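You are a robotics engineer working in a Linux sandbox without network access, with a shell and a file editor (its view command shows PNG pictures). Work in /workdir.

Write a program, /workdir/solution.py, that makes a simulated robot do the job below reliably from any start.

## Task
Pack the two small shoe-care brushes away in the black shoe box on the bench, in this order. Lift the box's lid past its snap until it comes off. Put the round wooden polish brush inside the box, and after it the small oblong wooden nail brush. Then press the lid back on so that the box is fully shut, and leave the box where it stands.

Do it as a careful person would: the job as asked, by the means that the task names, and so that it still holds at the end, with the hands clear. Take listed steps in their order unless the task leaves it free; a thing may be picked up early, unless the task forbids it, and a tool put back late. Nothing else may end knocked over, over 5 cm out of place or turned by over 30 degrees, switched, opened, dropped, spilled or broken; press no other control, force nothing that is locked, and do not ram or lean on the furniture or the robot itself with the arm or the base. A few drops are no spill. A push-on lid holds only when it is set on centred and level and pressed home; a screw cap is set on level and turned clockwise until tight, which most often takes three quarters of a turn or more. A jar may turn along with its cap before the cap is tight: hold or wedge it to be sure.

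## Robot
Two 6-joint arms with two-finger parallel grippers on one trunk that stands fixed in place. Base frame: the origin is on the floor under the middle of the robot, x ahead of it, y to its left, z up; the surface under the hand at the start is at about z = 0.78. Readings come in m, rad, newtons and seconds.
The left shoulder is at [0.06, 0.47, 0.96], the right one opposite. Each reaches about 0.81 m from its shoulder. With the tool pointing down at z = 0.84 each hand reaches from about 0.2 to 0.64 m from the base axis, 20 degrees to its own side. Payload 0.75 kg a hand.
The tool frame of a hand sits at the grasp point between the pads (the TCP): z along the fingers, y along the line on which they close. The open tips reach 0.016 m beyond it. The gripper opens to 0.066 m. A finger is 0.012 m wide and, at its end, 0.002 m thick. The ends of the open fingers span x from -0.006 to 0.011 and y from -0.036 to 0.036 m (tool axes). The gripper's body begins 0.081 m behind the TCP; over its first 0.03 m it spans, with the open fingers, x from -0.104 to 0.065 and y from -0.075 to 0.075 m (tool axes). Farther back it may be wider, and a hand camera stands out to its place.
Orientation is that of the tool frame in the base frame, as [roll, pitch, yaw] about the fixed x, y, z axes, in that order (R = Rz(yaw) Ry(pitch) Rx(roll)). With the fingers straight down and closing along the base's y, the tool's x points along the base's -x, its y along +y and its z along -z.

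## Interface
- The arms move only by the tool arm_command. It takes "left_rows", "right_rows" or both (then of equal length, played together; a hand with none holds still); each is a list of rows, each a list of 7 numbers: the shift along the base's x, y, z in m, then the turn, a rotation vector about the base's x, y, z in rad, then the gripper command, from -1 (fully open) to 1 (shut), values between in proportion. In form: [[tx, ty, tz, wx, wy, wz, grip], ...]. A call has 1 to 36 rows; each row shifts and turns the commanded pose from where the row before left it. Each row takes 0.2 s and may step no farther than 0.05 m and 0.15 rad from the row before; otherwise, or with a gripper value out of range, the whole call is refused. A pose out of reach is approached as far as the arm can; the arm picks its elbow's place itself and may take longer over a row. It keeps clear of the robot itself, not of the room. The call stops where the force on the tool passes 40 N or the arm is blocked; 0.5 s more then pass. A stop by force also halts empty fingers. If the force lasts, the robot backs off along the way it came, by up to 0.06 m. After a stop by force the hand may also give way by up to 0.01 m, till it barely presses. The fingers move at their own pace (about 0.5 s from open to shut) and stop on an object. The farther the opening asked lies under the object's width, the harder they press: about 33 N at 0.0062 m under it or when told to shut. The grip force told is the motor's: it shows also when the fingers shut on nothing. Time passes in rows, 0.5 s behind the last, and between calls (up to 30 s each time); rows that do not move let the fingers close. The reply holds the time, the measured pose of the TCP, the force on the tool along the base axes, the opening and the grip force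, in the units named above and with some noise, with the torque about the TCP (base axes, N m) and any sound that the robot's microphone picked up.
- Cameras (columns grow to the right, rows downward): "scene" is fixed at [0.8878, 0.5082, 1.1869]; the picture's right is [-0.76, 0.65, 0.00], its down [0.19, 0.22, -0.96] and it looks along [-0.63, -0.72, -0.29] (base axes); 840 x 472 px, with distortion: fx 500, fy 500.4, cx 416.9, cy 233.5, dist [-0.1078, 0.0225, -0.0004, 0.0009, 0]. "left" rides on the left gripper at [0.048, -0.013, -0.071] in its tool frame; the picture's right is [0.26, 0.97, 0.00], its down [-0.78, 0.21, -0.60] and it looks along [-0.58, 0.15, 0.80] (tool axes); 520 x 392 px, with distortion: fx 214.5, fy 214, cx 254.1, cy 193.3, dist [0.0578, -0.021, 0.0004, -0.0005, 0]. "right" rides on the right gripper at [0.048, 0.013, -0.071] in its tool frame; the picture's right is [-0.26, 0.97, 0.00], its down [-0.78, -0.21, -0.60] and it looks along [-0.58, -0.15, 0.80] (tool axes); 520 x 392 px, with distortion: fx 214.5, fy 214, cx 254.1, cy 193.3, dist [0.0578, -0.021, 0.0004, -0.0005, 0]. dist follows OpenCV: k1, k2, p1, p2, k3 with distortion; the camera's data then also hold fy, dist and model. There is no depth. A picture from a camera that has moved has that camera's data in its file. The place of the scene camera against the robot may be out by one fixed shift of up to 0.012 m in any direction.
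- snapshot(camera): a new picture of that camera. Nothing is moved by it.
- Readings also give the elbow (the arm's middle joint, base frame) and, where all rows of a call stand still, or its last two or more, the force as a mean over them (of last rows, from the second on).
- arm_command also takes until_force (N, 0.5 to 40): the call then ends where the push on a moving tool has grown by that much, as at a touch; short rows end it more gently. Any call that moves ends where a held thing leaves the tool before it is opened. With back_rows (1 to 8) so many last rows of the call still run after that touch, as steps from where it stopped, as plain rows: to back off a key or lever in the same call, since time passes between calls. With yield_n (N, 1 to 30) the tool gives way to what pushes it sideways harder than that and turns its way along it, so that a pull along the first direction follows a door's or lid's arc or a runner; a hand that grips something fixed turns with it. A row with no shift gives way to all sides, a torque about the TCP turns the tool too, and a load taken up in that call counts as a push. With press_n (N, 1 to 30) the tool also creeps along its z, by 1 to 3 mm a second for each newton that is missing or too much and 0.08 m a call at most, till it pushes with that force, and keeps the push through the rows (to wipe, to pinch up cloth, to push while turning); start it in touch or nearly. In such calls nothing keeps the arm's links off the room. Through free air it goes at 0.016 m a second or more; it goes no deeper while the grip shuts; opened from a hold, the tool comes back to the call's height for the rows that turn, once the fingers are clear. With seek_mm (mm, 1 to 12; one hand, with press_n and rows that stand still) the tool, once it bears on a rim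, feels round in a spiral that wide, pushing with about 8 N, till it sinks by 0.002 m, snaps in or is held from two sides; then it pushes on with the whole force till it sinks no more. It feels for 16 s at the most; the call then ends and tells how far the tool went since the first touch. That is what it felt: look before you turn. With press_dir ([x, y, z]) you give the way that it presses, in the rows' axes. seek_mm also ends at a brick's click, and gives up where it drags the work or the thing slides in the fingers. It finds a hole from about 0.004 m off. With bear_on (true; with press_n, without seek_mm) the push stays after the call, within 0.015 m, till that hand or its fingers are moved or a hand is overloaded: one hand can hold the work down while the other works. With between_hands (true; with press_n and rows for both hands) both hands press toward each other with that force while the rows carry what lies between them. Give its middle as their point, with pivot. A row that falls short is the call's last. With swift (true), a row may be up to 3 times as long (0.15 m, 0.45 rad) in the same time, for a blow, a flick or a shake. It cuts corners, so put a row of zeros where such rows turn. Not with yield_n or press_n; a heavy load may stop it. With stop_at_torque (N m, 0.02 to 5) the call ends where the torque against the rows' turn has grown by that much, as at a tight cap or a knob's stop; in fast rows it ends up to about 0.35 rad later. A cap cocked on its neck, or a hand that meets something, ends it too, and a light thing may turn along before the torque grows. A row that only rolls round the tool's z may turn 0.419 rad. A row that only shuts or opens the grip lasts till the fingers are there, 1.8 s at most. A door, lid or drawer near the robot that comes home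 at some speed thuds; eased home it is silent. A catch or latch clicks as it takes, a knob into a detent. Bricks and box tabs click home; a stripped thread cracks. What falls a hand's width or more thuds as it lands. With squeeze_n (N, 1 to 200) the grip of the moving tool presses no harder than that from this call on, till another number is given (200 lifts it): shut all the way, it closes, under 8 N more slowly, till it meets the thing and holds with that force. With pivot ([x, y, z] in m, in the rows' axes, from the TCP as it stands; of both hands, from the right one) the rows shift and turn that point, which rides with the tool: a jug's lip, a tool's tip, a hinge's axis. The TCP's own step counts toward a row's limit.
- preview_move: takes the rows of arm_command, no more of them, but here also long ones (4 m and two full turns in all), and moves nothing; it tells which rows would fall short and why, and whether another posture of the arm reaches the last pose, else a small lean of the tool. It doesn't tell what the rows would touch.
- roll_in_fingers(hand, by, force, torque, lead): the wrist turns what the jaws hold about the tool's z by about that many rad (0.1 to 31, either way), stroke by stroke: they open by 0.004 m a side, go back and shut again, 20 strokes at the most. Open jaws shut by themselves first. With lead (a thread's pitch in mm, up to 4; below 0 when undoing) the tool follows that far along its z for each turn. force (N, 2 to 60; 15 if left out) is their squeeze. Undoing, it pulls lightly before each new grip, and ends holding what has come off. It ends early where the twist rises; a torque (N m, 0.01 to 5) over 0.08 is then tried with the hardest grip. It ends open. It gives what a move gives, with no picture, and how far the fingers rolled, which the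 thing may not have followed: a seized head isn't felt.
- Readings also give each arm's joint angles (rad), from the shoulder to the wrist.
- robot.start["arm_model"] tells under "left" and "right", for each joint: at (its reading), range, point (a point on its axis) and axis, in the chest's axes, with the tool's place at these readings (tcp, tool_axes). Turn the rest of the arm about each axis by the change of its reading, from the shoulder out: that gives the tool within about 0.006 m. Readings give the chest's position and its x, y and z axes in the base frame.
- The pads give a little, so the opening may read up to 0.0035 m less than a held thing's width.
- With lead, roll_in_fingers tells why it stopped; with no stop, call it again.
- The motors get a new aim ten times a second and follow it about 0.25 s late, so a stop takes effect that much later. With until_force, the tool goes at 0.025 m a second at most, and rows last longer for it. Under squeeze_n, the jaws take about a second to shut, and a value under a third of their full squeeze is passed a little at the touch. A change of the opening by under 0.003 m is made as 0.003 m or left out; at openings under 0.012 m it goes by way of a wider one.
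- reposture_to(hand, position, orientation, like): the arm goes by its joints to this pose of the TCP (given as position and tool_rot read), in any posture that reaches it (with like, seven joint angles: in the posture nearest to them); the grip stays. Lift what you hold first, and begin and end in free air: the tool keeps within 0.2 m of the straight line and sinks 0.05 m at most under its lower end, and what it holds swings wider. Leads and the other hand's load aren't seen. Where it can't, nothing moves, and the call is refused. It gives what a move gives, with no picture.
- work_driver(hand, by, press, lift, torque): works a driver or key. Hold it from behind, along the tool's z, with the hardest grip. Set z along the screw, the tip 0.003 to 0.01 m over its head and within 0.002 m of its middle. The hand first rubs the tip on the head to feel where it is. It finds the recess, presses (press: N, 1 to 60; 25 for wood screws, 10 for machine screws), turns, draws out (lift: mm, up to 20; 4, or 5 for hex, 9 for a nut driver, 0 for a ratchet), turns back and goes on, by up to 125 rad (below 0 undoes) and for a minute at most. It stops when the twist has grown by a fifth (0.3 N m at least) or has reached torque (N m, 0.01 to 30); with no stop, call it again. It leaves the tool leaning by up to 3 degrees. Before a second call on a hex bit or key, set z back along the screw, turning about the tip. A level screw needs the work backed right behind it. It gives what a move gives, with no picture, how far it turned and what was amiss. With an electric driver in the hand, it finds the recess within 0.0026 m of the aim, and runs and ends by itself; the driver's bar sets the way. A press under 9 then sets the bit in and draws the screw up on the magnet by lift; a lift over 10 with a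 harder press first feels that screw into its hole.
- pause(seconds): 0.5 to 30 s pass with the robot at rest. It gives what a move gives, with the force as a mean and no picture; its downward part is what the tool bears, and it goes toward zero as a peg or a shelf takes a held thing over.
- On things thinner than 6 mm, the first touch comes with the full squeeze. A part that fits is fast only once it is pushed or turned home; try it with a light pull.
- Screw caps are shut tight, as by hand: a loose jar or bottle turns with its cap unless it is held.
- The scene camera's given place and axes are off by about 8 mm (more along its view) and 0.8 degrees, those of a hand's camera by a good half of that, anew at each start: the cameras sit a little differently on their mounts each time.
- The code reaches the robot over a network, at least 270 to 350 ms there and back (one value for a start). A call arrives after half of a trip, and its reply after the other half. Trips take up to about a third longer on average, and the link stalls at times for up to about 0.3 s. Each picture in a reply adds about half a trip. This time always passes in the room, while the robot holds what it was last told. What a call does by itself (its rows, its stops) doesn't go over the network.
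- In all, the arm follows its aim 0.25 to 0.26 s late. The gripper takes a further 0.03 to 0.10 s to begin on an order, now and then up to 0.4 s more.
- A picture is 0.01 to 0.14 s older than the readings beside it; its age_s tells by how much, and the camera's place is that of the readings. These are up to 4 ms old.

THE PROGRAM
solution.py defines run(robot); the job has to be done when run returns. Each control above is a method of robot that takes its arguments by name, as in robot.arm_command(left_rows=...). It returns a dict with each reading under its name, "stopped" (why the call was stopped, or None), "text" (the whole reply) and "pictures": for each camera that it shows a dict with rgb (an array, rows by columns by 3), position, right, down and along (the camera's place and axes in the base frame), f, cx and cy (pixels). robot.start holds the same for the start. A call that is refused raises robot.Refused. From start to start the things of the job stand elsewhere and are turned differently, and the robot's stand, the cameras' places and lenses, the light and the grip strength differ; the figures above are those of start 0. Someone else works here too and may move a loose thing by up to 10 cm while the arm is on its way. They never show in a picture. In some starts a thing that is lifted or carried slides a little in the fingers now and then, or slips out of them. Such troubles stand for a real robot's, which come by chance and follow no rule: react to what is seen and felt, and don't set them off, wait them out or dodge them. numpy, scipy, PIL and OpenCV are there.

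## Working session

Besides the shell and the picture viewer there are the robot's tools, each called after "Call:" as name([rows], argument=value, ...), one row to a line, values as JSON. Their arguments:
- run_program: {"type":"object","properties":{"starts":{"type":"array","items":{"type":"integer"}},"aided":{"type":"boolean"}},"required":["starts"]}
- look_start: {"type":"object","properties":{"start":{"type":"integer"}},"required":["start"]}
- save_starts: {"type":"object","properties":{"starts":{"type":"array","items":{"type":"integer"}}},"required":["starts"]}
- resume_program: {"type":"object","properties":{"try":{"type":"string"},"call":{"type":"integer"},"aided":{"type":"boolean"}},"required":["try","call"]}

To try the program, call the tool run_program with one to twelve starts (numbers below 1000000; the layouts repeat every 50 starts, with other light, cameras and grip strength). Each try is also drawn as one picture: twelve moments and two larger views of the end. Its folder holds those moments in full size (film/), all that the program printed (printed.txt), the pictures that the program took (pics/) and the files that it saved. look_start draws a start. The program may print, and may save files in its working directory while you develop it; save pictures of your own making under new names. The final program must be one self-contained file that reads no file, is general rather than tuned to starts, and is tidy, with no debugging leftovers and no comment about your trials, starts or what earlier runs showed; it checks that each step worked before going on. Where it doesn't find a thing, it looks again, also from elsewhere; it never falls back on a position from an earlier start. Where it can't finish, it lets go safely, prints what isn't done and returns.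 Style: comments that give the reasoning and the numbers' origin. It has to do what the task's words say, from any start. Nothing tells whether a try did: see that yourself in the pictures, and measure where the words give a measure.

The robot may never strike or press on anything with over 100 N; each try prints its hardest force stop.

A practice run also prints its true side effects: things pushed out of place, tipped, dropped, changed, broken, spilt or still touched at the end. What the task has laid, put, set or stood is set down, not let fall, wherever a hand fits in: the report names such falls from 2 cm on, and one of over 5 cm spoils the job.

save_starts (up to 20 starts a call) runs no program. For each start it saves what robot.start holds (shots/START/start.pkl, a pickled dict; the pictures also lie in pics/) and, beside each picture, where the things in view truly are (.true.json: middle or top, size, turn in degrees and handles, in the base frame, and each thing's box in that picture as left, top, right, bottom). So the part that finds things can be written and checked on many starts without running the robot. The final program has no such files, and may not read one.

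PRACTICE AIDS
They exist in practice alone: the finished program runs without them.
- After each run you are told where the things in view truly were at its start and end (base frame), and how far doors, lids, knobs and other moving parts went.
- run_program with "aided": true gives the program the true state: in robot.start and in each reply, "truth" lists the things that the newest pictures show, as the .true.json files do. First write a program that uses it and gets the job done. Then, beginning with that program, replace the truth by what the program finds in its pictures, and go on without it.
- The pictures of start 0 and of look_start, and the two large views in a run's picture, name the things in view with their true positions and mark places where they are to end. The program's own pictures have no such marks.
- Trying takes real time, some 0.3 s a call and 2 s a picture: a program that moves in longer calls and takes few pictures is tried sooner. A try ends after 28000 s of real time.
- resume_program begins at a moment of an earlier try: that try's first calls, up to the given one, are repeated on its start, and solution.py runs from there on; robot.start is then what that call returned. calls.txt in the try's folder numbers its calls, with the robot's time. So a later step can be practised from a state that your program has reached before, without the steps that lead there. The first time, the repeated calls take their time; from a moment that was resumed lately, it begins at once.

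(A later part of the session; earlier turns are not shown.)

View /workdir/dev/o.png

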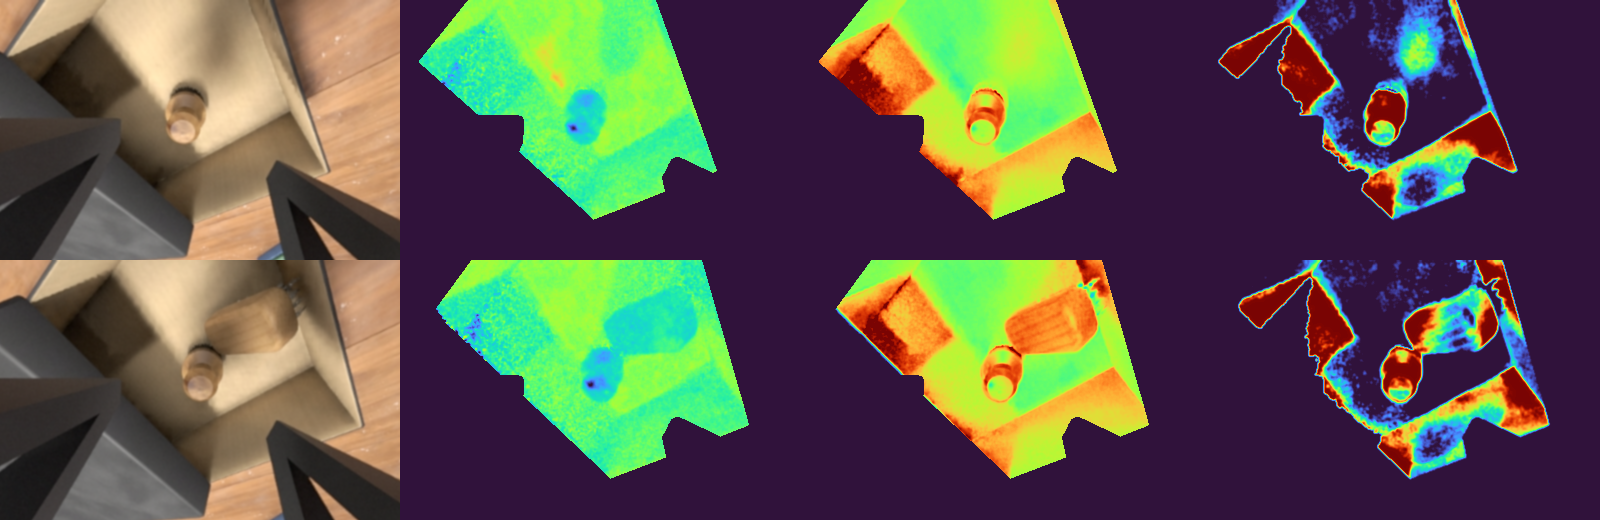

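```bash
cd /workdir; wc -l src/*.py; cat src/a_geom.py src/b_arm.py
```

```text
   69 src/a_geom.py
  227 src/b_arm.py
  234 src/c_view.py
   56 src/d_things.py
  161 src/e_brush.py
  136 src/f_plan.py
  165 src/g_eyes.py
  495 src/h_job.py
 1543 total
import itertools
from collections import namedtuple

import cv2
import numpy as np
from scipy.ndimage import gaussian_filter1d
from scipy.spatial.transform import Rotation

X, Y, Z = np.eye(3)


def unit(v):
    return np.asarray(v, float) / np.linalg.norm(v)


def units(vectors):
    return vectors / np.linalg.norm(vectors, axis=-1, keepdims=True)


def dots(a, b):
    return np.sum(a * b, -1)


def turn(axis, degrees):
    return Rotation.from_rotvec(unit(axis) * np.radians(degrees)).as_matrix()


def exp(rotvec):
    return Rotation.from_rotvec(rotvec).as_matrix()


def log(matrix):
    return Rotation.from_matrix(matrix).as_rotvec()


class Pose:
    """A rigid frame: origin p, axes in the columns of R."""

    def __init__(self, p=(0, 0, 0), R=np.eye(3)):
        self.p, self.R = np.array(p, float), np.array(R, float)

    def __mul__(self, other):
        return Pose(self.at(other.p), self.R @ other.R)

    def at(self, points):
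        return np.asarray(points, float) @ self.R.T + self.p

    def inverse(self):
        return Pose(-self.p @ self.R, self.R.T)

    def shifted(self, shift):
        return Pose(self.p + shift, self.R)

    def turned(self, R, about):
        return Pose(about + R @ (self.p - about), R @ self.R)

    def plus(self, step):
        """step: a shift and a rotation vector about the origin, both in the outer axes."""
        return Pose(self.p + step[:3], exp(step[3:]) @ self.R)

    def minus(self, other):
        return np.r_[self.p - other.p, log(self.R @ other.R.T)]


def tool_axes(fingers, closing):
    """Tool orientation from the way the fingers point (z) and the line they close on (y)."""
    z = unit(fingers)
    y = unit(np.asarray(closing, float) - z * np.dot(closing, z))
    return np.c_[np.cross(y, z), y, z]


# ---------------------------------------------------------------- arms

FULL_OPENING = 0.066
TIP = np.array([0.0045, 0, 0.016])          # midway between the ends of the fingers, in tool axes
DOWN = tool_axes(-Z, Y)
# The wrist gets 0.606 m from the shoulder; an arm stretched that far can no longer be steered.
# From EASY_REACH on, the elbow's friction reads as a force of 25 N and more.
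REACH, EASY_REACH = 0.594, 0.575
# A joint stands still until its command leads it by this much (rad, shoulder to wrist);
# measured by turning each joint to and fro in small steps.
DEAD_BAND = np.array([0.003, 0.019, 0.008, 0.005, 0.006, 0.006])
STIFFNESS = np.array([135, 350, 450, 100, 180, 60])     # N m a radian, from pressing on the bench
STIR = 0.003           # a joint's turn (rad) over which the lead swings to its other side


class Arm:
    """One arm: kinematics, and commands that lead the wanted pose by the joints' friction."""

    def __init__(self, side, start):
        self.side = side
        model = start["arm_model"][side]
        chest = Pose(start["chest position"], np.array(start["chest axes"]).T)
        self.joints = [j for j, axis in enumerate(model["axis"]) if any(axis)]
        self.axes = [unit(chest.R @ model["axis"][j]) for j in self.joints]
        self.points = [chest.at(model["point"][j]) for j in self.joints]
        self.q_model = np.array(model["at"])[self.joints]
        self.tool_model = chest * Pose(model["tcp"], exp(log(np.array(model["tool_axes"]).T)))
        self.shoulder, self.wrist = self.points[1], self.tool_model.inverse().at(self.points[4])
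        self.read(start)
        self.command = self.reading
        self.sag = np.zeros(6)       # what the command leads by beyond friction, learnt on the way
        self.offset = np.zeros(6)    # true joint angles minus read ones, as the cameras show them
        self.push = np.zeros(3)      # force asked for
        self.gap = FULL_OPENING      # opening asked for
        self.load = None             # pose of what the fingers hold, in the tool frame

    def read(self, reply):
        value = lambda name: np.array(reply[f"{self.side}_{name}"], float)
        self.reading = Pose(value("position"), Rotation.from_euler("xyz", value("tool_rot")).as_matrix())
        self.q = value("joint angles")[self.joints]
        self.opening = float(value("opening"))
        self.grip_force = float(value("gripper_force"))
        self.force = value("contact_force")
        self.J = self.forward(self.q)[1]

    @property
    def pose(self):
        return self.reading.plus(self.J @ self.offset)

    def forward(self, q):
        """Tool pose and Jacobian at joint angles q."""
        link, axes, points = Pose(), [], []
        for axis, point, angle in zip(self.axes, self.points, q - self.q_model):
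            axes.append(link.R @ axis)
            points.append(link.at(point))
            link = link * Pose().turned(exp(axis * angle), point)
        tool = link * self.tool_model
        return tool, np.c_[np.cross(axes, tool.p - np.array(points)), axes].T

    def solve(self, pose, q):
        """Joint angles near q for a pose, and their Jacobian."""
        tool, J = self.forward(q)
        # The last joint takes up the roll first, or a large one would flip the wrist.
        R = tool.R.T @ pose.R
        q = q + np.eye(6)[5] * np.arctan2(R[1, 0] - R[0, 1], R[0, 0] + R[1, 1]) * (J[3:, 5] @ tool.R[:, 2])
        for _ in range(40):
            q[2] = max(q[2], 0.1)                           # the elbow bends one way only
            q[5] = (q[5] + np.pi) % (2 * np.pi) - np.pi     # the hand rolls half a turn either way
            tool, J = self.forward(q)
            miss = pose.minus(tool)
            if np.abs(miss).max() < 1e-4:
                break
            step = np.linalg.solve(J.T @ J + 1e-5 * np.eye(6), J.T @ miss)
            q += step * min(1, 0.3 / np.abs(step).max())
        return q, J

    def stretch(self, p, R):
        """Distance from shoulder to wrist for tool positions p and orientation R."""
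        return np.linalg.norm(p + R @ self.wrist - self.shoulder, axis=-1)

    def within_reach(self, pose):
        """The pose, with the fingers leaning away from the shoulder as far as is needed."""
        # Only low down, among the things, is the way the hand leans worth a stretched arm.
        reach = np.interp(pose.p[2], [0.9, 0.97], [REACH, EASY_REACH])
        axis = np.cross(pose.R[:, 2], pose.p - self.shoulder)
        for _ in range(120):
            if self.stretch(pose.p, pose.R) <= reach:
                break
            pose = Pose(pose.p, turn(axis, 0.5) @ pose.R)
        return pose

    def route(self, *goals):
        """Straight ways to the goals, on which the hand turns as its joints' ranges allow."""
        path, q, p = [], self.q, self.pose.p
        for goal in map(self.within_reach, goals):
            q_goal = self.solve(goal, q)[0]
            n = int(np.abs(q_goal - q).max() / 0.4) + 1
            path += [Pose(p + (goal.p - p) * k / n, self.forward(q + (q_goal - q) * k / n)[0].R)
                     for k in range(1, n)] + [goal]
            q, p = q_goal, goal.p
        return path

    def commands(self, path, push):
        """Commanded poses that make the hand follow the true poses of `path`.

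        Each joint's command is put a dead band ahead of it on the side toward which it has to
        turn, and farther by what the force `push` takes, which sets in evenly along the path.
        """
        q, J = self.solve(self.reading, self.q)
        lead = np.linalg.lstsq(J, self.command.minus(self.reading), rcond=1e-3)[0] - self.sag
        lead = np.clip(lead - self.push @ J[:3] / STIFFNESS, -DEAD_BAND, DEAD_BAND)
        result = []
        for pose, force in zip(path, np.linspace(self.push, push, len(path) + 1)[1:]):
            pose = self.within_reach(pose)
            J = self.solve(pose.plus(-J @ self.offset), q)[1]
            pose = self.within_reach(pose.plus(-J @ self.offset))
            q_next, J = self.solve(pose, q)
            lead = np.clip(lead + 2 * DEAD_BAND * (q_next - q) / STIR, -DEAD_BAND, DEAD_BAND)
            q = q_next
            result.append(pose.plus(J @ (lead + self.sag + force @ J[:3] / STIFFNESS)))
        self.lead, self.push = lead, np.array(push, float)
        return result

    def learn_sag(self):
        """After a move through free air, what the command leads by beyond friction is sag."""
        J = self.forward(self.q)[1]
        sag = np.linalg.lstsq(J, self.command.minus(self.reading), rcond=1e-3)[0] - self.lead
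        self.sag += 0.7 * (np.clip(sag, -0.05, 0.05) - self.sag)


def between(start, goals, step, swing, least=1):
    """Poses from start through the goals, at most `step` m and `swing` rad apart."""
    path = []
    for goal in goals:
        way = goal.minus(start)
        n = max(int(max(np.linalg.norm(way[:3]) / step, np.linalg.norm(way[3:]) / swing)) + 1, least)
        path += [start.plus(way * k / n) for k in range(1, n + 1)]
        start = goal
    return path


def distance(a, b):
    """How far two poses lie apart; a turn counts as the shift that it gives 0.15 m away."""
    return np.linalg.norm(a.minus(b) * [1, 1, 1, 0.15, 0.15, 0.15])


class Setback(Exception):
    """A step did not work this time."""


class Body:
    """Both arms, moved along paths of true poses."""

    def __init__(self, robot):
        self.robot = robot
        self.left, self.right = Arm("left", robot.start), Arm("right", robot.start)
        self.arms = (self.left, self.right)
        self.sounds = ""

    def listen(self, reply):
        self.sounds += " ".join(line for line in reply["text"].splitlines() if line.startswith("heard"))

    def take(self, reply):
        self.listen(reply)
        for arm in self.arms:
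            arm.read(reply)
            # Nothing that is carried here is under 0.02 m thick.
            if arm.opening < 0.018:
                arm.load = None

    def play(self, commands, rest=0):
        """Send commanded poses, one list for each arm that moves; return why they stopped short."""
        rows = {}
        for arm, poses in commands.items():
            # Rows are limited to 0.05 m and 0.15 rad.
            poses = between(arm.command, poses, 0.048, 0.145)
            grip = float(np.clip(1 - 2 * arm.gap / FULL_OPENING, -1, 1))
            rows[arm] = [[*map(float, b.minus(a)), grip] for a, b in zip([arm.command] + poses, poses)]
            arm.command = poses[-1]
        count = max(map(len, rows.values())) + rest
        for own in rows.values():
            own += [[0.0] * 6 + own[-1][6:]] * (count - len(own))
        for k in range(0, count, 36):
            reply = self.robot.arm_command(**{f"{arm.side}_rows": own[k:k + 36] for arm, own in rows.items()})
            self.take(reply)
            if reply["stopped"] or "as far as the arm can" in reply["text"]:
                for arm in rows:
                    arm.command, arm.push = arm.reading, np.zeros(3)
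                return reply["stopped"] or "a pose was out of reach"
        return None

    def move(self, goals, step=0.03, swing=0.11, least=1, push=None, touching=False, rest=0):
        """Move arms through their goals ({arm: pose or poses}), `step` m and `swing` rad a row."""
        paths = {arm: between(arm.pose, poses if isinstance(poses, list) else [poses], step, swing, least)
                 for arm, poses in goals.items()}
        for restarts in itertools.count():
            stop = self.play({arm: arm.commands(path, (push or {}).get(arm, np.zeros(3)))
                              for arm, path in paths.items()}, rest)
            if not stop:
                break
            # A stretched arm's own friction can pass the force limit; a real load bears it up.
            friction = "force" in stop and any(arm.stretch(arm.pose.p, arm.pose.R) > EASY_REACH - 0.01
                                               and arm.force[2] < 20 for arm in goals)
            if push or not friction or restarts == 3:
                raise Setback(stop.split(";")[0])
            for arm, path in paths.items():
                paths[arm] = path[np.argmin([distance(pose, arm.pose) for pose in path]):]
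        if not (touching or push):
            for arm in goals:
                arm.learn_sag()

    def settle(self, goals, within=0.002, **options):
        """Move, then correct until the readings agree with the goals."""
        self.move(goals, **options)
        ends = {arm: arm.within_reach(poses[-1] if isinstance(poses, list) else poses)
                for arm, poses in goals.items()}
        for _ in range(3):
            off = {arm: pose for arm, pose in ends.items() if distance(pose, arm.pose) > within}
            if not off:
                break
            self.move(off)

    def set_gap(self, arm, gap):
        arm.gap, arm.load = gap, None
        self.play({arm: [arm.command]}, rest=2)
```

```bash
cd /workdir; cat src/c_view.py src/d_things.py src/e_brush.py
```

```text
# ---------------------------------------------------------------- pictures

def camera_frame(picture):
    axes = np.array([picture["right"], picture["down"], picture["along"]]).T
    return Pose(picture["position"], exp(log(axes)))


class View:
    """A picture, taken by a camera (x right, y down, z along) that is mounted on a frame."""

    def __init__(self, picture, pose, mount=Pose()):
        self.pose, self.mount = pose, mount
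        self.K = np.array([[picture["f"], 0, picture["cx"]],
                           [0, picture.get("fy", picture["f"]), picture["cy"]], [0, 0, 1]], float)
        self.dist = np.array(picture.get("dist", np.zeros(5)), float)
        self.rgb = cv2.GaussianBlur(picture["rgb"].astype(np.float32), (0, 0), 0.8)
        self.free = np.ones(self.rgb.shape[:2], np.uint8)      # 0 where the fingers are
        # Bench and card are brown, 30 levels or more redder than blue even in shadow, and the
        # room's walls are bright; the box and the fingers are colourless and dark.
        red, green, blue = np.moveaxis(self.rgb, -1, 0)
        self.brown = np.clip((red - blue - 8) / (0.15 * red + 35), 0, 1)
        self.light = (self.brown + np.clip((self.rgb.max(-1) - 30) / 160, 0, 1)) / 2
        self.hue = (green - blue) / np.maximum(red - blue, 1)      # 0 is red, 1 yellow

    @property
    def camera(self):
        return self.pose * self.mount

    def pixels(self, points):
        x, y, z = np.moveaxis(self.camera.inverse().at(points), -1, 0)
        x, y = x / np.maximum(z, 1e-3), y / np.maximum(z, 1e-3)
        k1, k2, p1, p2, k3 = self.dist
        r2 = np.minimum(x * x + y * y, 2.6)     # past the picture's corners the polynomial folds back
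        k = 1 + r2 * (k1 + r2 * (k2 + r2 * k3))
        dx, dy = np.clip(x, -2, 2), np.clip(y, -2, 2)
        bent = np.stack([x * k + 2 * p1 * dx * dy + p2 * (r2 + 2 * dx * dx),
                         y * k + p1 * (r2 + 2 * dy * dy) + 2 * p2 * dx * dy], -1)
        return np.clip(bent * np.diag(self.K)[:2] + self.K[:2, 2], -3000, 3000)

    def on_level(self, pixels, z):
        """The points at height z that these pixels show."""
        flat = cv2.undistortPoints(np.array(pixels, float).reshape(-1, 1, 2), self.K, self.dist)[:, 0]
        rays = np.c_[flat, np.ones(len(flat))] @ self.camera.R.T
        return self.camera.p + rays * (z - self.camera.p[2]) / np.minimum(rays[:, 2:], -0.05)

    def sample(self, image, points):
        """Values of an image at an array of points, and where they are in free view."""
        u, v = np.moveaxis(self.pixels(points).astype(np.float32), -1, 0)
        seen = cv2.remap(self.free, u, v, cv2.INTER_NEAREST, borderValue=0) > 0
        return cv2.remap(image, u, v, cv2.INTER_LINEAR, borderMode=cv2.BORDER_REPLICATE), seen

    def mask(self, corners, margin):
        """The pixels that a block with these corners takes up, with a margin of pixels round it."""
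        points = np.concatenate([np.linspace(*corners[[a, b]], 12) for a, b, *_ in EDGES])
        ahead = (points - self.camera.p) @ self.camera.R[:, 2] > 0.004
        mask = np.zeros_like(self.free)
        if ahead.any():
            hull = cv2.convexHull(self.pixels(points[ahead]).astype(np.int32))
            cv2.fillConvexPoly(mask, hull, 1)
            cv2.polylines(mask, [hull], True, 1, 2 * margin)
        return mask

    def cover(self, corners, margin):
        self.free &= 1 - self.mask(corners, margin)


# Corner 4i+2j+k of a block lies on side i, j, k of its three axes; face 2a+s is side s of axis a.
SIDES = np.array([[i >> 2 & 1, i >> 1 & 1, i & 1] for i in range(8)])
FACES = [np.flatnonzero(SIDES[:, face // 2] == face % 2) for face in range(6)]
EDGES = [(*np.intersect1d(FACES[f], FACES[g]), f, g) for f in range(6) for g in range(f // 2 * 2 + 2, 6)]
BOTTOM = 4


class Block:
    """A convex body with six flat faces. All edges but the bottom ones are rounded by `radius`."""

    def __init__(self, corners, radius=0.0):
        self.corners, self.radius = np.array(corners), radius
        self.middle = self.corners.mean(0)
        a, b, c, d = self.corners[FACES].transpose(1, 0, 2)
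        normals = units(np.cross(d - a, c - b))
        self.normals = normals * np.sign(dots(normals, a - self.middle))[:, None]
        self.levels = dots(self.normals, a)

    def hides(self, points, eye):
        """Whether the lines of sight to these points pass through the block."""
        rate = (points - eye) @ self.normals.T
        at = (self.levels - self.normals @ eye) / np.where(np.abs(rate) < 1e-9, 1e-9, rate)
        return np.where(rate < 0, at, 0).max(-1) < np.where(rate >= 0, at, 1).min(-1).clip(None, 1)

    def outline(self, eye, spacing):
        """Points of the outline seen from `eye`, about `spacing` rad apart, and their way out."""
        facing = self.normals @ eye > self.levels
        points, outs = [np.zeros((0, 3))], [np.zeros((0, 3))]
        for a, b, f, g in EDGES:
            if facing[f] != facing[g]:
                a, b = self.corners[[a, b]]
                line = np.linspace(a, b, 100)
                angle = np.cumsum(np.linalg.norm(np.diff(units(line - eye), axis=0), axis=1))
                line = line[np.searchsorted(angle, np.arange(spacing / 2, angle[-1] - spacing / 4, spacing))]
                out = units(np.cross(b - a, line - eye))
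                out *= np.sign(out @ (self.normals[f] + self.normals[g]))[:, None]
                rounding = self.radius * (BOTTOM not in (f, g))
                points.append(line + rounding * (out - self.normals[f] - self.normals[g]))
                outs.append(out)
        return np.concatenate(points), np.concatenate(outs)


def cuboid(size, middle=(0, 0, 0)):
    return (SIDES - 0.5) * size + middle


class Thing:
    """A black thing: blocks fixed in a frame, each given as (corners, radius)."""

    def __init__(self, pose, *parts):
        self.pose, self.parts = pose, parts

    def blocks(self):
        return [Block(self.pose.at(corners), radius) for corners, radius in self.parts]


def edge_strengths(view, things, reach):
    """Search across the things' outlines, `reach` pixels to either side, for dark-to-light edges.

    Returns for each outline point its thing, the point, its way out scaled to pixels a metre,
    the edge's strength at each offset, and whether the point itself is in free view.
    """
    eye, focal = view.camera.p, view.K[0, 0]
    blocks = [(thing, block) for thing in things for block in thing.blocks()]
    owners, points, outs = [], [], []
    for thing, block in blocks:
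        own, out = block.outline(eye, 6 / focal)
        # Against another black block an outline does not show.
        beside = eye + 50 * (units(own - eye) + out * 2.5 / focal)
        shows = np.ones(len(own), bool)
        for _, other in blocks:
            if other is not block:
                shows &= ~other.hides(own, eye) & ~other.hides(beside, eye)
        owners += [thing] * shows.sum()
        points.append(own[shows])
        outs.append(out[shows])
    points, outs = np.concatenate(points), np.concatenate(outs)
    if not len(points):
        return [], points, outs, np.zeros((0, 2 * reach + 1)), np.zeros(0, bool)
    metres = np.linalg.norm(points - eye, axis=1, keepdims=True) / focal
    offsets = np.arange(-reach - 3, reach + 4)[:, None]
    values, seen = view.sample(np.dstack([view.light, view.hue, view.brown]),
                               points[:, None] + offsets * (outs * metres)[:, None])
    means = np.moveaxis(values[:, :-2] + values[:, 1:-1] + values[:, 2:], -1, 0) / 3
    (light_in, hue_in, brown_in), (light_out, hue_out, brown_out) = means[..., :-4], means[..., 4:]
    black = (light_out - light_in) * np.clip(2 - 3 * light_in, 0, 1)
    # Where the open box shows its inside, yellow card meets the redder bench: 0.2 less in hue.
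    card = np.minimum(1.5 * (hue_in - hue_out), 0.4) * (np.minimum(brown_in, brown_out) > 0.4)
    seen = seen[:, :-6] & seen[:, 6:]
    strength = np.maximum(black, card) * seen
    return owners, points, outs / metres, strength.clip(0), seen[:, reach]


def best_shift(rates, strengths, state, reach, random):
    """The change of state that puts most of the outline on edges.

    Far from the answer the nearest edge is often the wrong one, so many states are tried at
    once, narrowing in on the best. Only changes that move the outline visibly are tried.
    """
    _, sizes, ways = np.linalg.svd(rates / np.sqrt(len(rates)), full_matrices=False)
    ways = ways[:max(1, np.sum(sizes > 0.5))]
    mean = np.zeros(len(ways))
    root = np.diag(np.minimum(1.3, 0.45 * reach / sizes[:len(ways)]))
    for width in reach * np.array([0.16, 0.12, 0.09, 0.07, 0.05]):
        soft = cv2.dilate(strengths.clip(0, 0.3).astype(np.float32), np.ones((1, int(width) | 1)))
        soft = np.pad(gaussian_filter1d(soft, width / 2, axis=1), ((0, 0), (1, 1)))
        tries = mean + random.standard_normal((2000, len(ways))) @ root
        at = np.rint(tries @ ways @ rates.T).astype(int).clip(-reach - 1, reach + 1) + reach + 1
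        total = tries @ ways + state
        best = tries[np.argsort(0.1 * dots(total, total) - soft[np.arange(len(rates)), at].sum(1))[:80]]
        mean = best.mean(0)
        root = 1.2 * np.linalg.cholesky(np.atleast_2d(np.cov(best.T)) + 1e-6 * np.eye(len(ways))).T
    return mean @ ways


Fit = namedtuple("Fit", "state covariance hits shares")


def fit_outlines(views, things, movers):
    """Shift and turn views and things until the outlines lie on the pictures' edges.

    `movers` gives for each view or thing that may move a matrix that makes its shift and turn
    out of a common state, whose parts are expected to be 0 +- 1. The result holds for each
    thing the number of outline points on an edge, and their share of those in free view.
    """
    starts = {mover: mover.pose for mover in movers}
    size = len(next(iter(movers.values())).T)
    state, information = np.zeros(size), np.eye(size)
    random = np.random.default_rng(0)
    for reach in (50, 20, 6, 3, 3):
        owners, rates, strengths, seen = [], [], [], []
        for view in views:
            own, points, outs, strength, free = edge_strengths(view, things, reach)
            rate = np.zeros((len(own), size))
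            for mover, matrix in movers.items():
                sign = np.array([(mover is owner) - (mover is view) for owner in own])
                rate += np.c_[outs, np.cross(points - mover.pose.p, outs)] @ matrix * sign[:, None]
            owners += own
            rates.append(rate)
            strengths.append(strength)
            seen.append(free)
        rates, strengths, seen = map(np.concatenate, (rates, strengths, seen))
        useful = strengths.max(1) > 0.05
        if useful.sum() < 3:
            return Fit(state, np.eye(size), dict.fromkeys(things, 0), dict.fromkeys(things, 0.0))
        if reach > 10:
            step = best_shift(rates[useful], strengths[useful], state, reach, random)
        else:
            at = strengths.argmax(1).clip(1, 2 * reach - 1)
            before, peak, after = (strengths[np.arange(len(at)), at + k] for k in (-1, 0, 1))
            offset = at - reach + (before - after) / np.minimum(2 * (before + after - 2 * peak), -1e-3)
            found = (peak > 0.1) & (peak >= before) & (peak >= after)
            step = np.zeros(size)
            for _ in range(5):
                # Neighbouring points share their errors, so each counts as 2 pixels uncertain.
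                weight = found / (1 + ((offset - rates @ step) * 3 / reach) ** 2) / 2 ** 2
                information = (rates.T * weight) @ rates + np.eye(size)
                step = np.linalg.solve(information, (rates.T * weight) @ offset - state)
        state = state + step
        for mover, matrix in movers.items():
            mover.pose = starts[mover].plus(matrix @ state)
    on_edge = found & (np.abs(offset - rates @ step) < 1.5)
    own = {thing: np.array([owner is thing for owner in owners]) for thing in things}
    hits = {thing: int(np.sum(on_edge & own[thing])) for thing in things}
    shares = {thing: hits[thing] / max(np.sum((seen | on_edge) & own[thing]), 1) for thing in things}
    return Fit(state, np.linalg.inv(information), hits, shares)


# ---------------------------------------------------------------- what the things look like

BENCH = 0.78
BOX = np.array([0.191, 0.311, 0.116])       # across, along, high
LID = np.array([0.199, 0.319, 0.036])
SKIRT = 0.033                               # how far the lid goes down over the rim
SHUT = Pose([0, 0, 0.102])                  # middle of the shut lid over the box's foot
BOX_PART = (cuboid(BOX, [0, 0, BOX[2] / 2]), 0.0)
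LID_PART = (cuboid(LID), 0.004)


def lid_part(pose):
    return pose.at(LID_PART[0]), LID_PART[1]


def astride(shift):
    """The lid slid to the right on the box: its left end stands on the long walls, its top rests
    on the right wall, and its long skirts hang down on either side and guide it."""
    R = turn(X, np.degrees(np.arcsin(SKIRT / (LID[1] / 2 - shift + BOX[1] / 2))))
    return Pose([0, LID[1] / 2 - shift, BOX[2]] - R @ [0, LID[1] / 2, -LID[2] / 2], R)


def shift_of(lid):
    """How far the lid's left end lies to the right of its place on the shut box."""
    return LID[1] / 2 - lid.at([0, LID[1] / 2, -LID[2] / 2])[1]


def ends_down(lid):
    """Whether the lid's right and its left end hang down round the box, or stand on its rim."""
    return lid.at(LID_PART[0])[::2, 2].reshape(2, 2).max(0) < BOX[2] - SKIRT / 2


# Sections through a finger, fitted to its outline in the hand cameras: z, then the range of
# x, then the range of y beyond half the opening (tool axes).
FINGER = [(0.016, -0.0002, 0.0092, 0.0, 0.002), (-0.02, -0.0126, 0.0166, 0.0033, 0.0172),
          (-0.065, -0.027, 0.030, 0.005, 0.034)]


def finger_parts(opening, piece):
    sections = FINGER[piece:piece + 2]
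    return [(np.array([[sections[k][1 + i], side * (opening / 2 + sections[k][3 + j]), sections[k][0]]
                       for i, j, k in SIDES]), 0.0) for side in (-1, 1)]


def span(x, y, z):
    return np.array([[x[i], y[j], z[k]] for i, j, k in SIDES])


# The hand behind the fingers (tool axes): rail, camera, housing, wrist.
HAND = [span((-0.025, 0.025), (-0.075, 0.075), (-0.076, -0.095)),
        span((0.025, 0.065), (-0.026, 0.026), (-0.069, -0.09)),
        span((-0.106, -0.05), (-0.03, 0.03), (-0.083, -0.11)),
        span((-0.03, 0.03), (-0.03, 0.03), (-0.095, -0.16))]
BRUSH_IN_HAND = span((-0.05, 0.055), (-0.02, 0.02), (-0.005, 0.05))


# ---------------------------------------------------------------- finding the brushes

def rings(profile, stretch=(0.0, 0.0)):
    """Points on rings (height, radius), each pulled apart by `stretch` into a rounded oblong."""
    angles = (np.arange(16) + 0.5) * np.pi / 8
    ways = np.c_[np.cos(angles), np.sin(angles)]
    return np.concatenate([np.c_[ways * radius + np.sign(ways) * stretch, np.full(16, z)] for z, radius in profile])


class Brush:
    """A brush: convex pieces of wood, its bristles, its long axis, and the ways it can rest.

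    Each way is given as a tilt, the points at which it can then be gripped, and its width there.
    """

    def __init__(self, name, wood, bristles, axis, ways):
        self.name, self.wood, self.bristles, self.axis = name, wood, bristles, axis
        self.points = np.concatenate([*wood, bristles])
        self.middle = np.array([0, 0, self.points[:, 2].max() / 2])
        self.rests = [Rest(Pose(-R @ self.middle * [1, 1, 0] - Z * (self.points @ R[2]).min(), R), grips, width)
                      for R, grips, width in ways]


Rest = namedtuple("Rest", "pose grips width")
ROUND = Brush("round polish brush",
              [rings([(0.019, 0.022), (0.027, 0.022), (0.032, 0.0115)]),
               rings([(0.036, 0.0115), (0.052, 0.0165), (0.061, 0.011)])],
              rings([(0.0, 0.020), (0.019, 0.019)]), Z,
              [(np.eye(3), [(0, 0, 0.049)], 0.033), (turn(Y, 95), [(0.003, 0, 0.022)], 0.044)])
NAIL = Brush("nail brush",
             [rings([(0.016, 0.009), (0.019, 0.010), (0.031, 0.010), (0.034, 0.007)], (0.0375, 0.008))],
             rings([(0.0, 0.005), (0.015, 0.005)], (0.034, 0.008)), X,
             [(turn(X, roll), [(x, 0, z) for x in (0, -0.015, 0.015, -0.028, 0.028)], 0.036)
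              for roll, z in ((0, 0.024), (90, 0.017), (180, 0.022))])


def wood_in_box(view):
    """How much each pixel looks like the brushes' wood (0 to 1), and where the card shows.

    That wood is redder and more saturated than the card round it, by 0.1 or so in each.
    """
    red, _, blue = np.moveaxis(view.rgb, -1, 0)
    brown = (view.brown > 0.3) & (view.free > 0)
    tint = np.clip(0.7 + (1 - blue / (red + 1)) - view.hue, 0, 1)
    card = cv2.medianBlur(np.where(brown, tint * 255, 128).astype(np.uint8), 91) / 255
    wood = (np.clip((tint - card) / 0.15, 0, 1) * brown).astype(np.float32)
    return cv2.GaussianBlur(wood, (0, 0), 0.7), brown & (wood < 0.6)


def wood_on_bench(view):
    """How much each pixel looks like the brushes' wood (0 to 1), and where the bench shows.

    That wood is yellower than the bench by 0.08 or more in hue, against a grain of 0.015. The
    bench's own hue drifts with brightness and saturation, and a little from plank to plank.
    """
    red, green, blue = np.moveaxis(view.rgb, -1, 0)
    brown = (red - blue > 14 + 0.07 * red) & (red + 4 > green) & (green > blue) & (view.free > 0)
    if brown.sum() < 3000:
        return np.zeros(brown.shape, np.float32), brown
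    # The floor is yellowish too, but greyer than wood that is not overexposed.
    saturation = 1 - blue / (red + 1)
    brown &= (saturation > 0.62 * np.percentile(saturation[brown], 60)) | (red > 235)
    hue = view.hue
    terms = [np.clip(term, *np.percentile(term[brown], [4, 96])) for term in (green / 255, saturation)]
    terms = np.stack([np.ones_like(hue), *terms], -1)
    A, b = terms[brown][::11], hue[brown][::11]
    miss = b - np.median(b)
    for _ in range(4):
        weight = 1 / (1 + (miss / 0.03) ** 2)
        drift = np.linalg.lstsq(A * weight[:, None], b * weight, rcond=None)[0]
        miss = b - A @ drift
    yellow = (hue - terms @ drift).astype(np.float32)
    plain = (brown & (np.abs(yellow) < 0.04)).astype(np.float32)
    yellow -= cv2.GaussianBlur(yellow * plain, (0, 0), 20) / (cv2.GaussianBlur(plain, (0, 0), 20) + 0.05)
    return cv2.GaussianBlur(np.clip(yellow / 0.08, 0, 1) * brown, (0, 0), 0.7), brown & (yellow < 0.05)


def silhouette(view, brush, pose):
    """Masks of the brush's wood and of its bristles, as far as the wood leaves them in view."""
    wood, bristles = np.zeros((2, *view.free.shape), np.uint8)
    pieces = [(piece, 1) for piece in brush.wood] + [(brush.bristles, 0)]
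    # From the far piece to the near one, so that each covers what lies behind it.
    for piece, is_wood in sorted(pieces, key=lambda it: -np.linalg.norm(pose.at(it[0].mean(0)) - view.camera.p)):
        corners = cv2.convexHull(np.rint(view.pixels(pose.at(piece)) * 16).astype(np.int32))
        cv2.fillConvexPoly(wood, corners, is_wood, shift=4)
        cv2.fillConvexPoly(bristles, corners, 1 - is_wood, shift=4)
    return wood, bristles


def total(image, mask):
    return cv2.mean(image, mask)[0] * cv2.countNonZero(mask)


def climb(score, start, steps):
    """Coordinate search for the best score, with ever shorter steps."""
    at, best = np.array(start, float), score(start)
    for shrink in (1, 2, 4, 8):
        for _ in range(6):
            before = best
            for step in np.vstack([np.diag(steps), -np.diag(steps)]) / shrink:
                value = score(at + step)
                if value > best:
                    at, best = at + step, value
            if best == before:
                break
    return best, at


Find = namedtuple("Find", "brush rest pose contrast visible")


def middle_of(find):
    return find.pose.at(find.brush.middle)


def find_brushes(view, woodiness, allowed):
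    """Fit both brushes, in each resting pose, to every patch of wood at an allowed place."""
    wood, bench = woodiness(view)
    # The knot in the knob leaves a hole in its patch.
    patches = cv2.morphologyEx((wood > 0.55).astype(np.uint8), cv2.MORPH_OPEN, np.ones((3, 3)))
    patches = cv2.findContours(patches, cv2.RETR_EXTERNAL, cv2.CHAIN_APPROX_NONE)[0]
    wood = np.maximum(wood, cv2.drawContours(np.zeros_like(wood), patches, -1, 0.7, cv2.FILLED))
    # A pixel speaks for wood, or for black bristles, when it is about half way to looking so.
    for_wood, for_bristles = (wood - 0.45) * view.free, (0.6 - view.brown) * view.free
    finds = []
    for patch in sorted(patches, key=cv2.contourArea, reverse=True)[:12]:
        spots = view.on_level(patch[:, 0], BENCH + 0.03)
        if not (2e-4 < cv2.contourArea(spots[:, :2].astype(np.float32)) < 9e-3 and allowed(spots.mean(0))):
            continue
        # One patch may be both brushes, so look at what the first fit leaves over.
        for _ in range(2):
            left_over = for_wood[patch[:, 0, 1], patch[:, 0, 0]] > 0
            if left_over.mean() < 0.25:
                break
            fits = []
            for brush in (ROUND, NAIL):
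                for k, rest in enumerate(brush.rests):
                    def pose(at, rest=rest):
                        return Pose([at[0], at[1], BENCH], turn(Z, at[2])) * rest.pose

                    def score(at, brush=brush):
                        return sum(map(total, (for_wood, for_bristles), silhouette(view, brush, pose(at))))

                    start = max(([*spots[left_over].mean(0)[:2], yaw] for yaw in range(0, 360, 20)), key=score)
                    best, at = climb(score, start, [0.006, 0.006, 10])
                    # A brush stands on its bristles unless another pose fits clearly better.
                    fits.append((best * (0.88 if k else 1), brush, rest, pose(at)))
            _, brush, rest, pose = max(fits, key=lambda fit: fit[0])
            own, bristles = silhouette(view, brush, pose)
            size = int(np.sqrt(own.sum()) / 10) + 1
            grown = [cv2.dilate(own | bristles, np.ones((2 * k + 1, 2 * k + 1))) for k in (size, 3 * size)]
            around = (grown[1] - grown[0]) & view.free
            contrast = cv2.mean(wood, own & view.free)[0] - cv2.mean(wood, around)[0]
            visible = view.sample(wood, pose.at(np.concatenate(brush.wood))[None])[1].mean()
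            # A shoe's insole is as yellow, but has no bench round it.
            if contrast > 0.3 and cv2.mean(bench.astype(np.uint8), around)[0] > 0.4:
                finds.append(Find(brush, rest, pose, contrast, visible))
            for_wood[grown[0] > 0] = 0
    return finds
```

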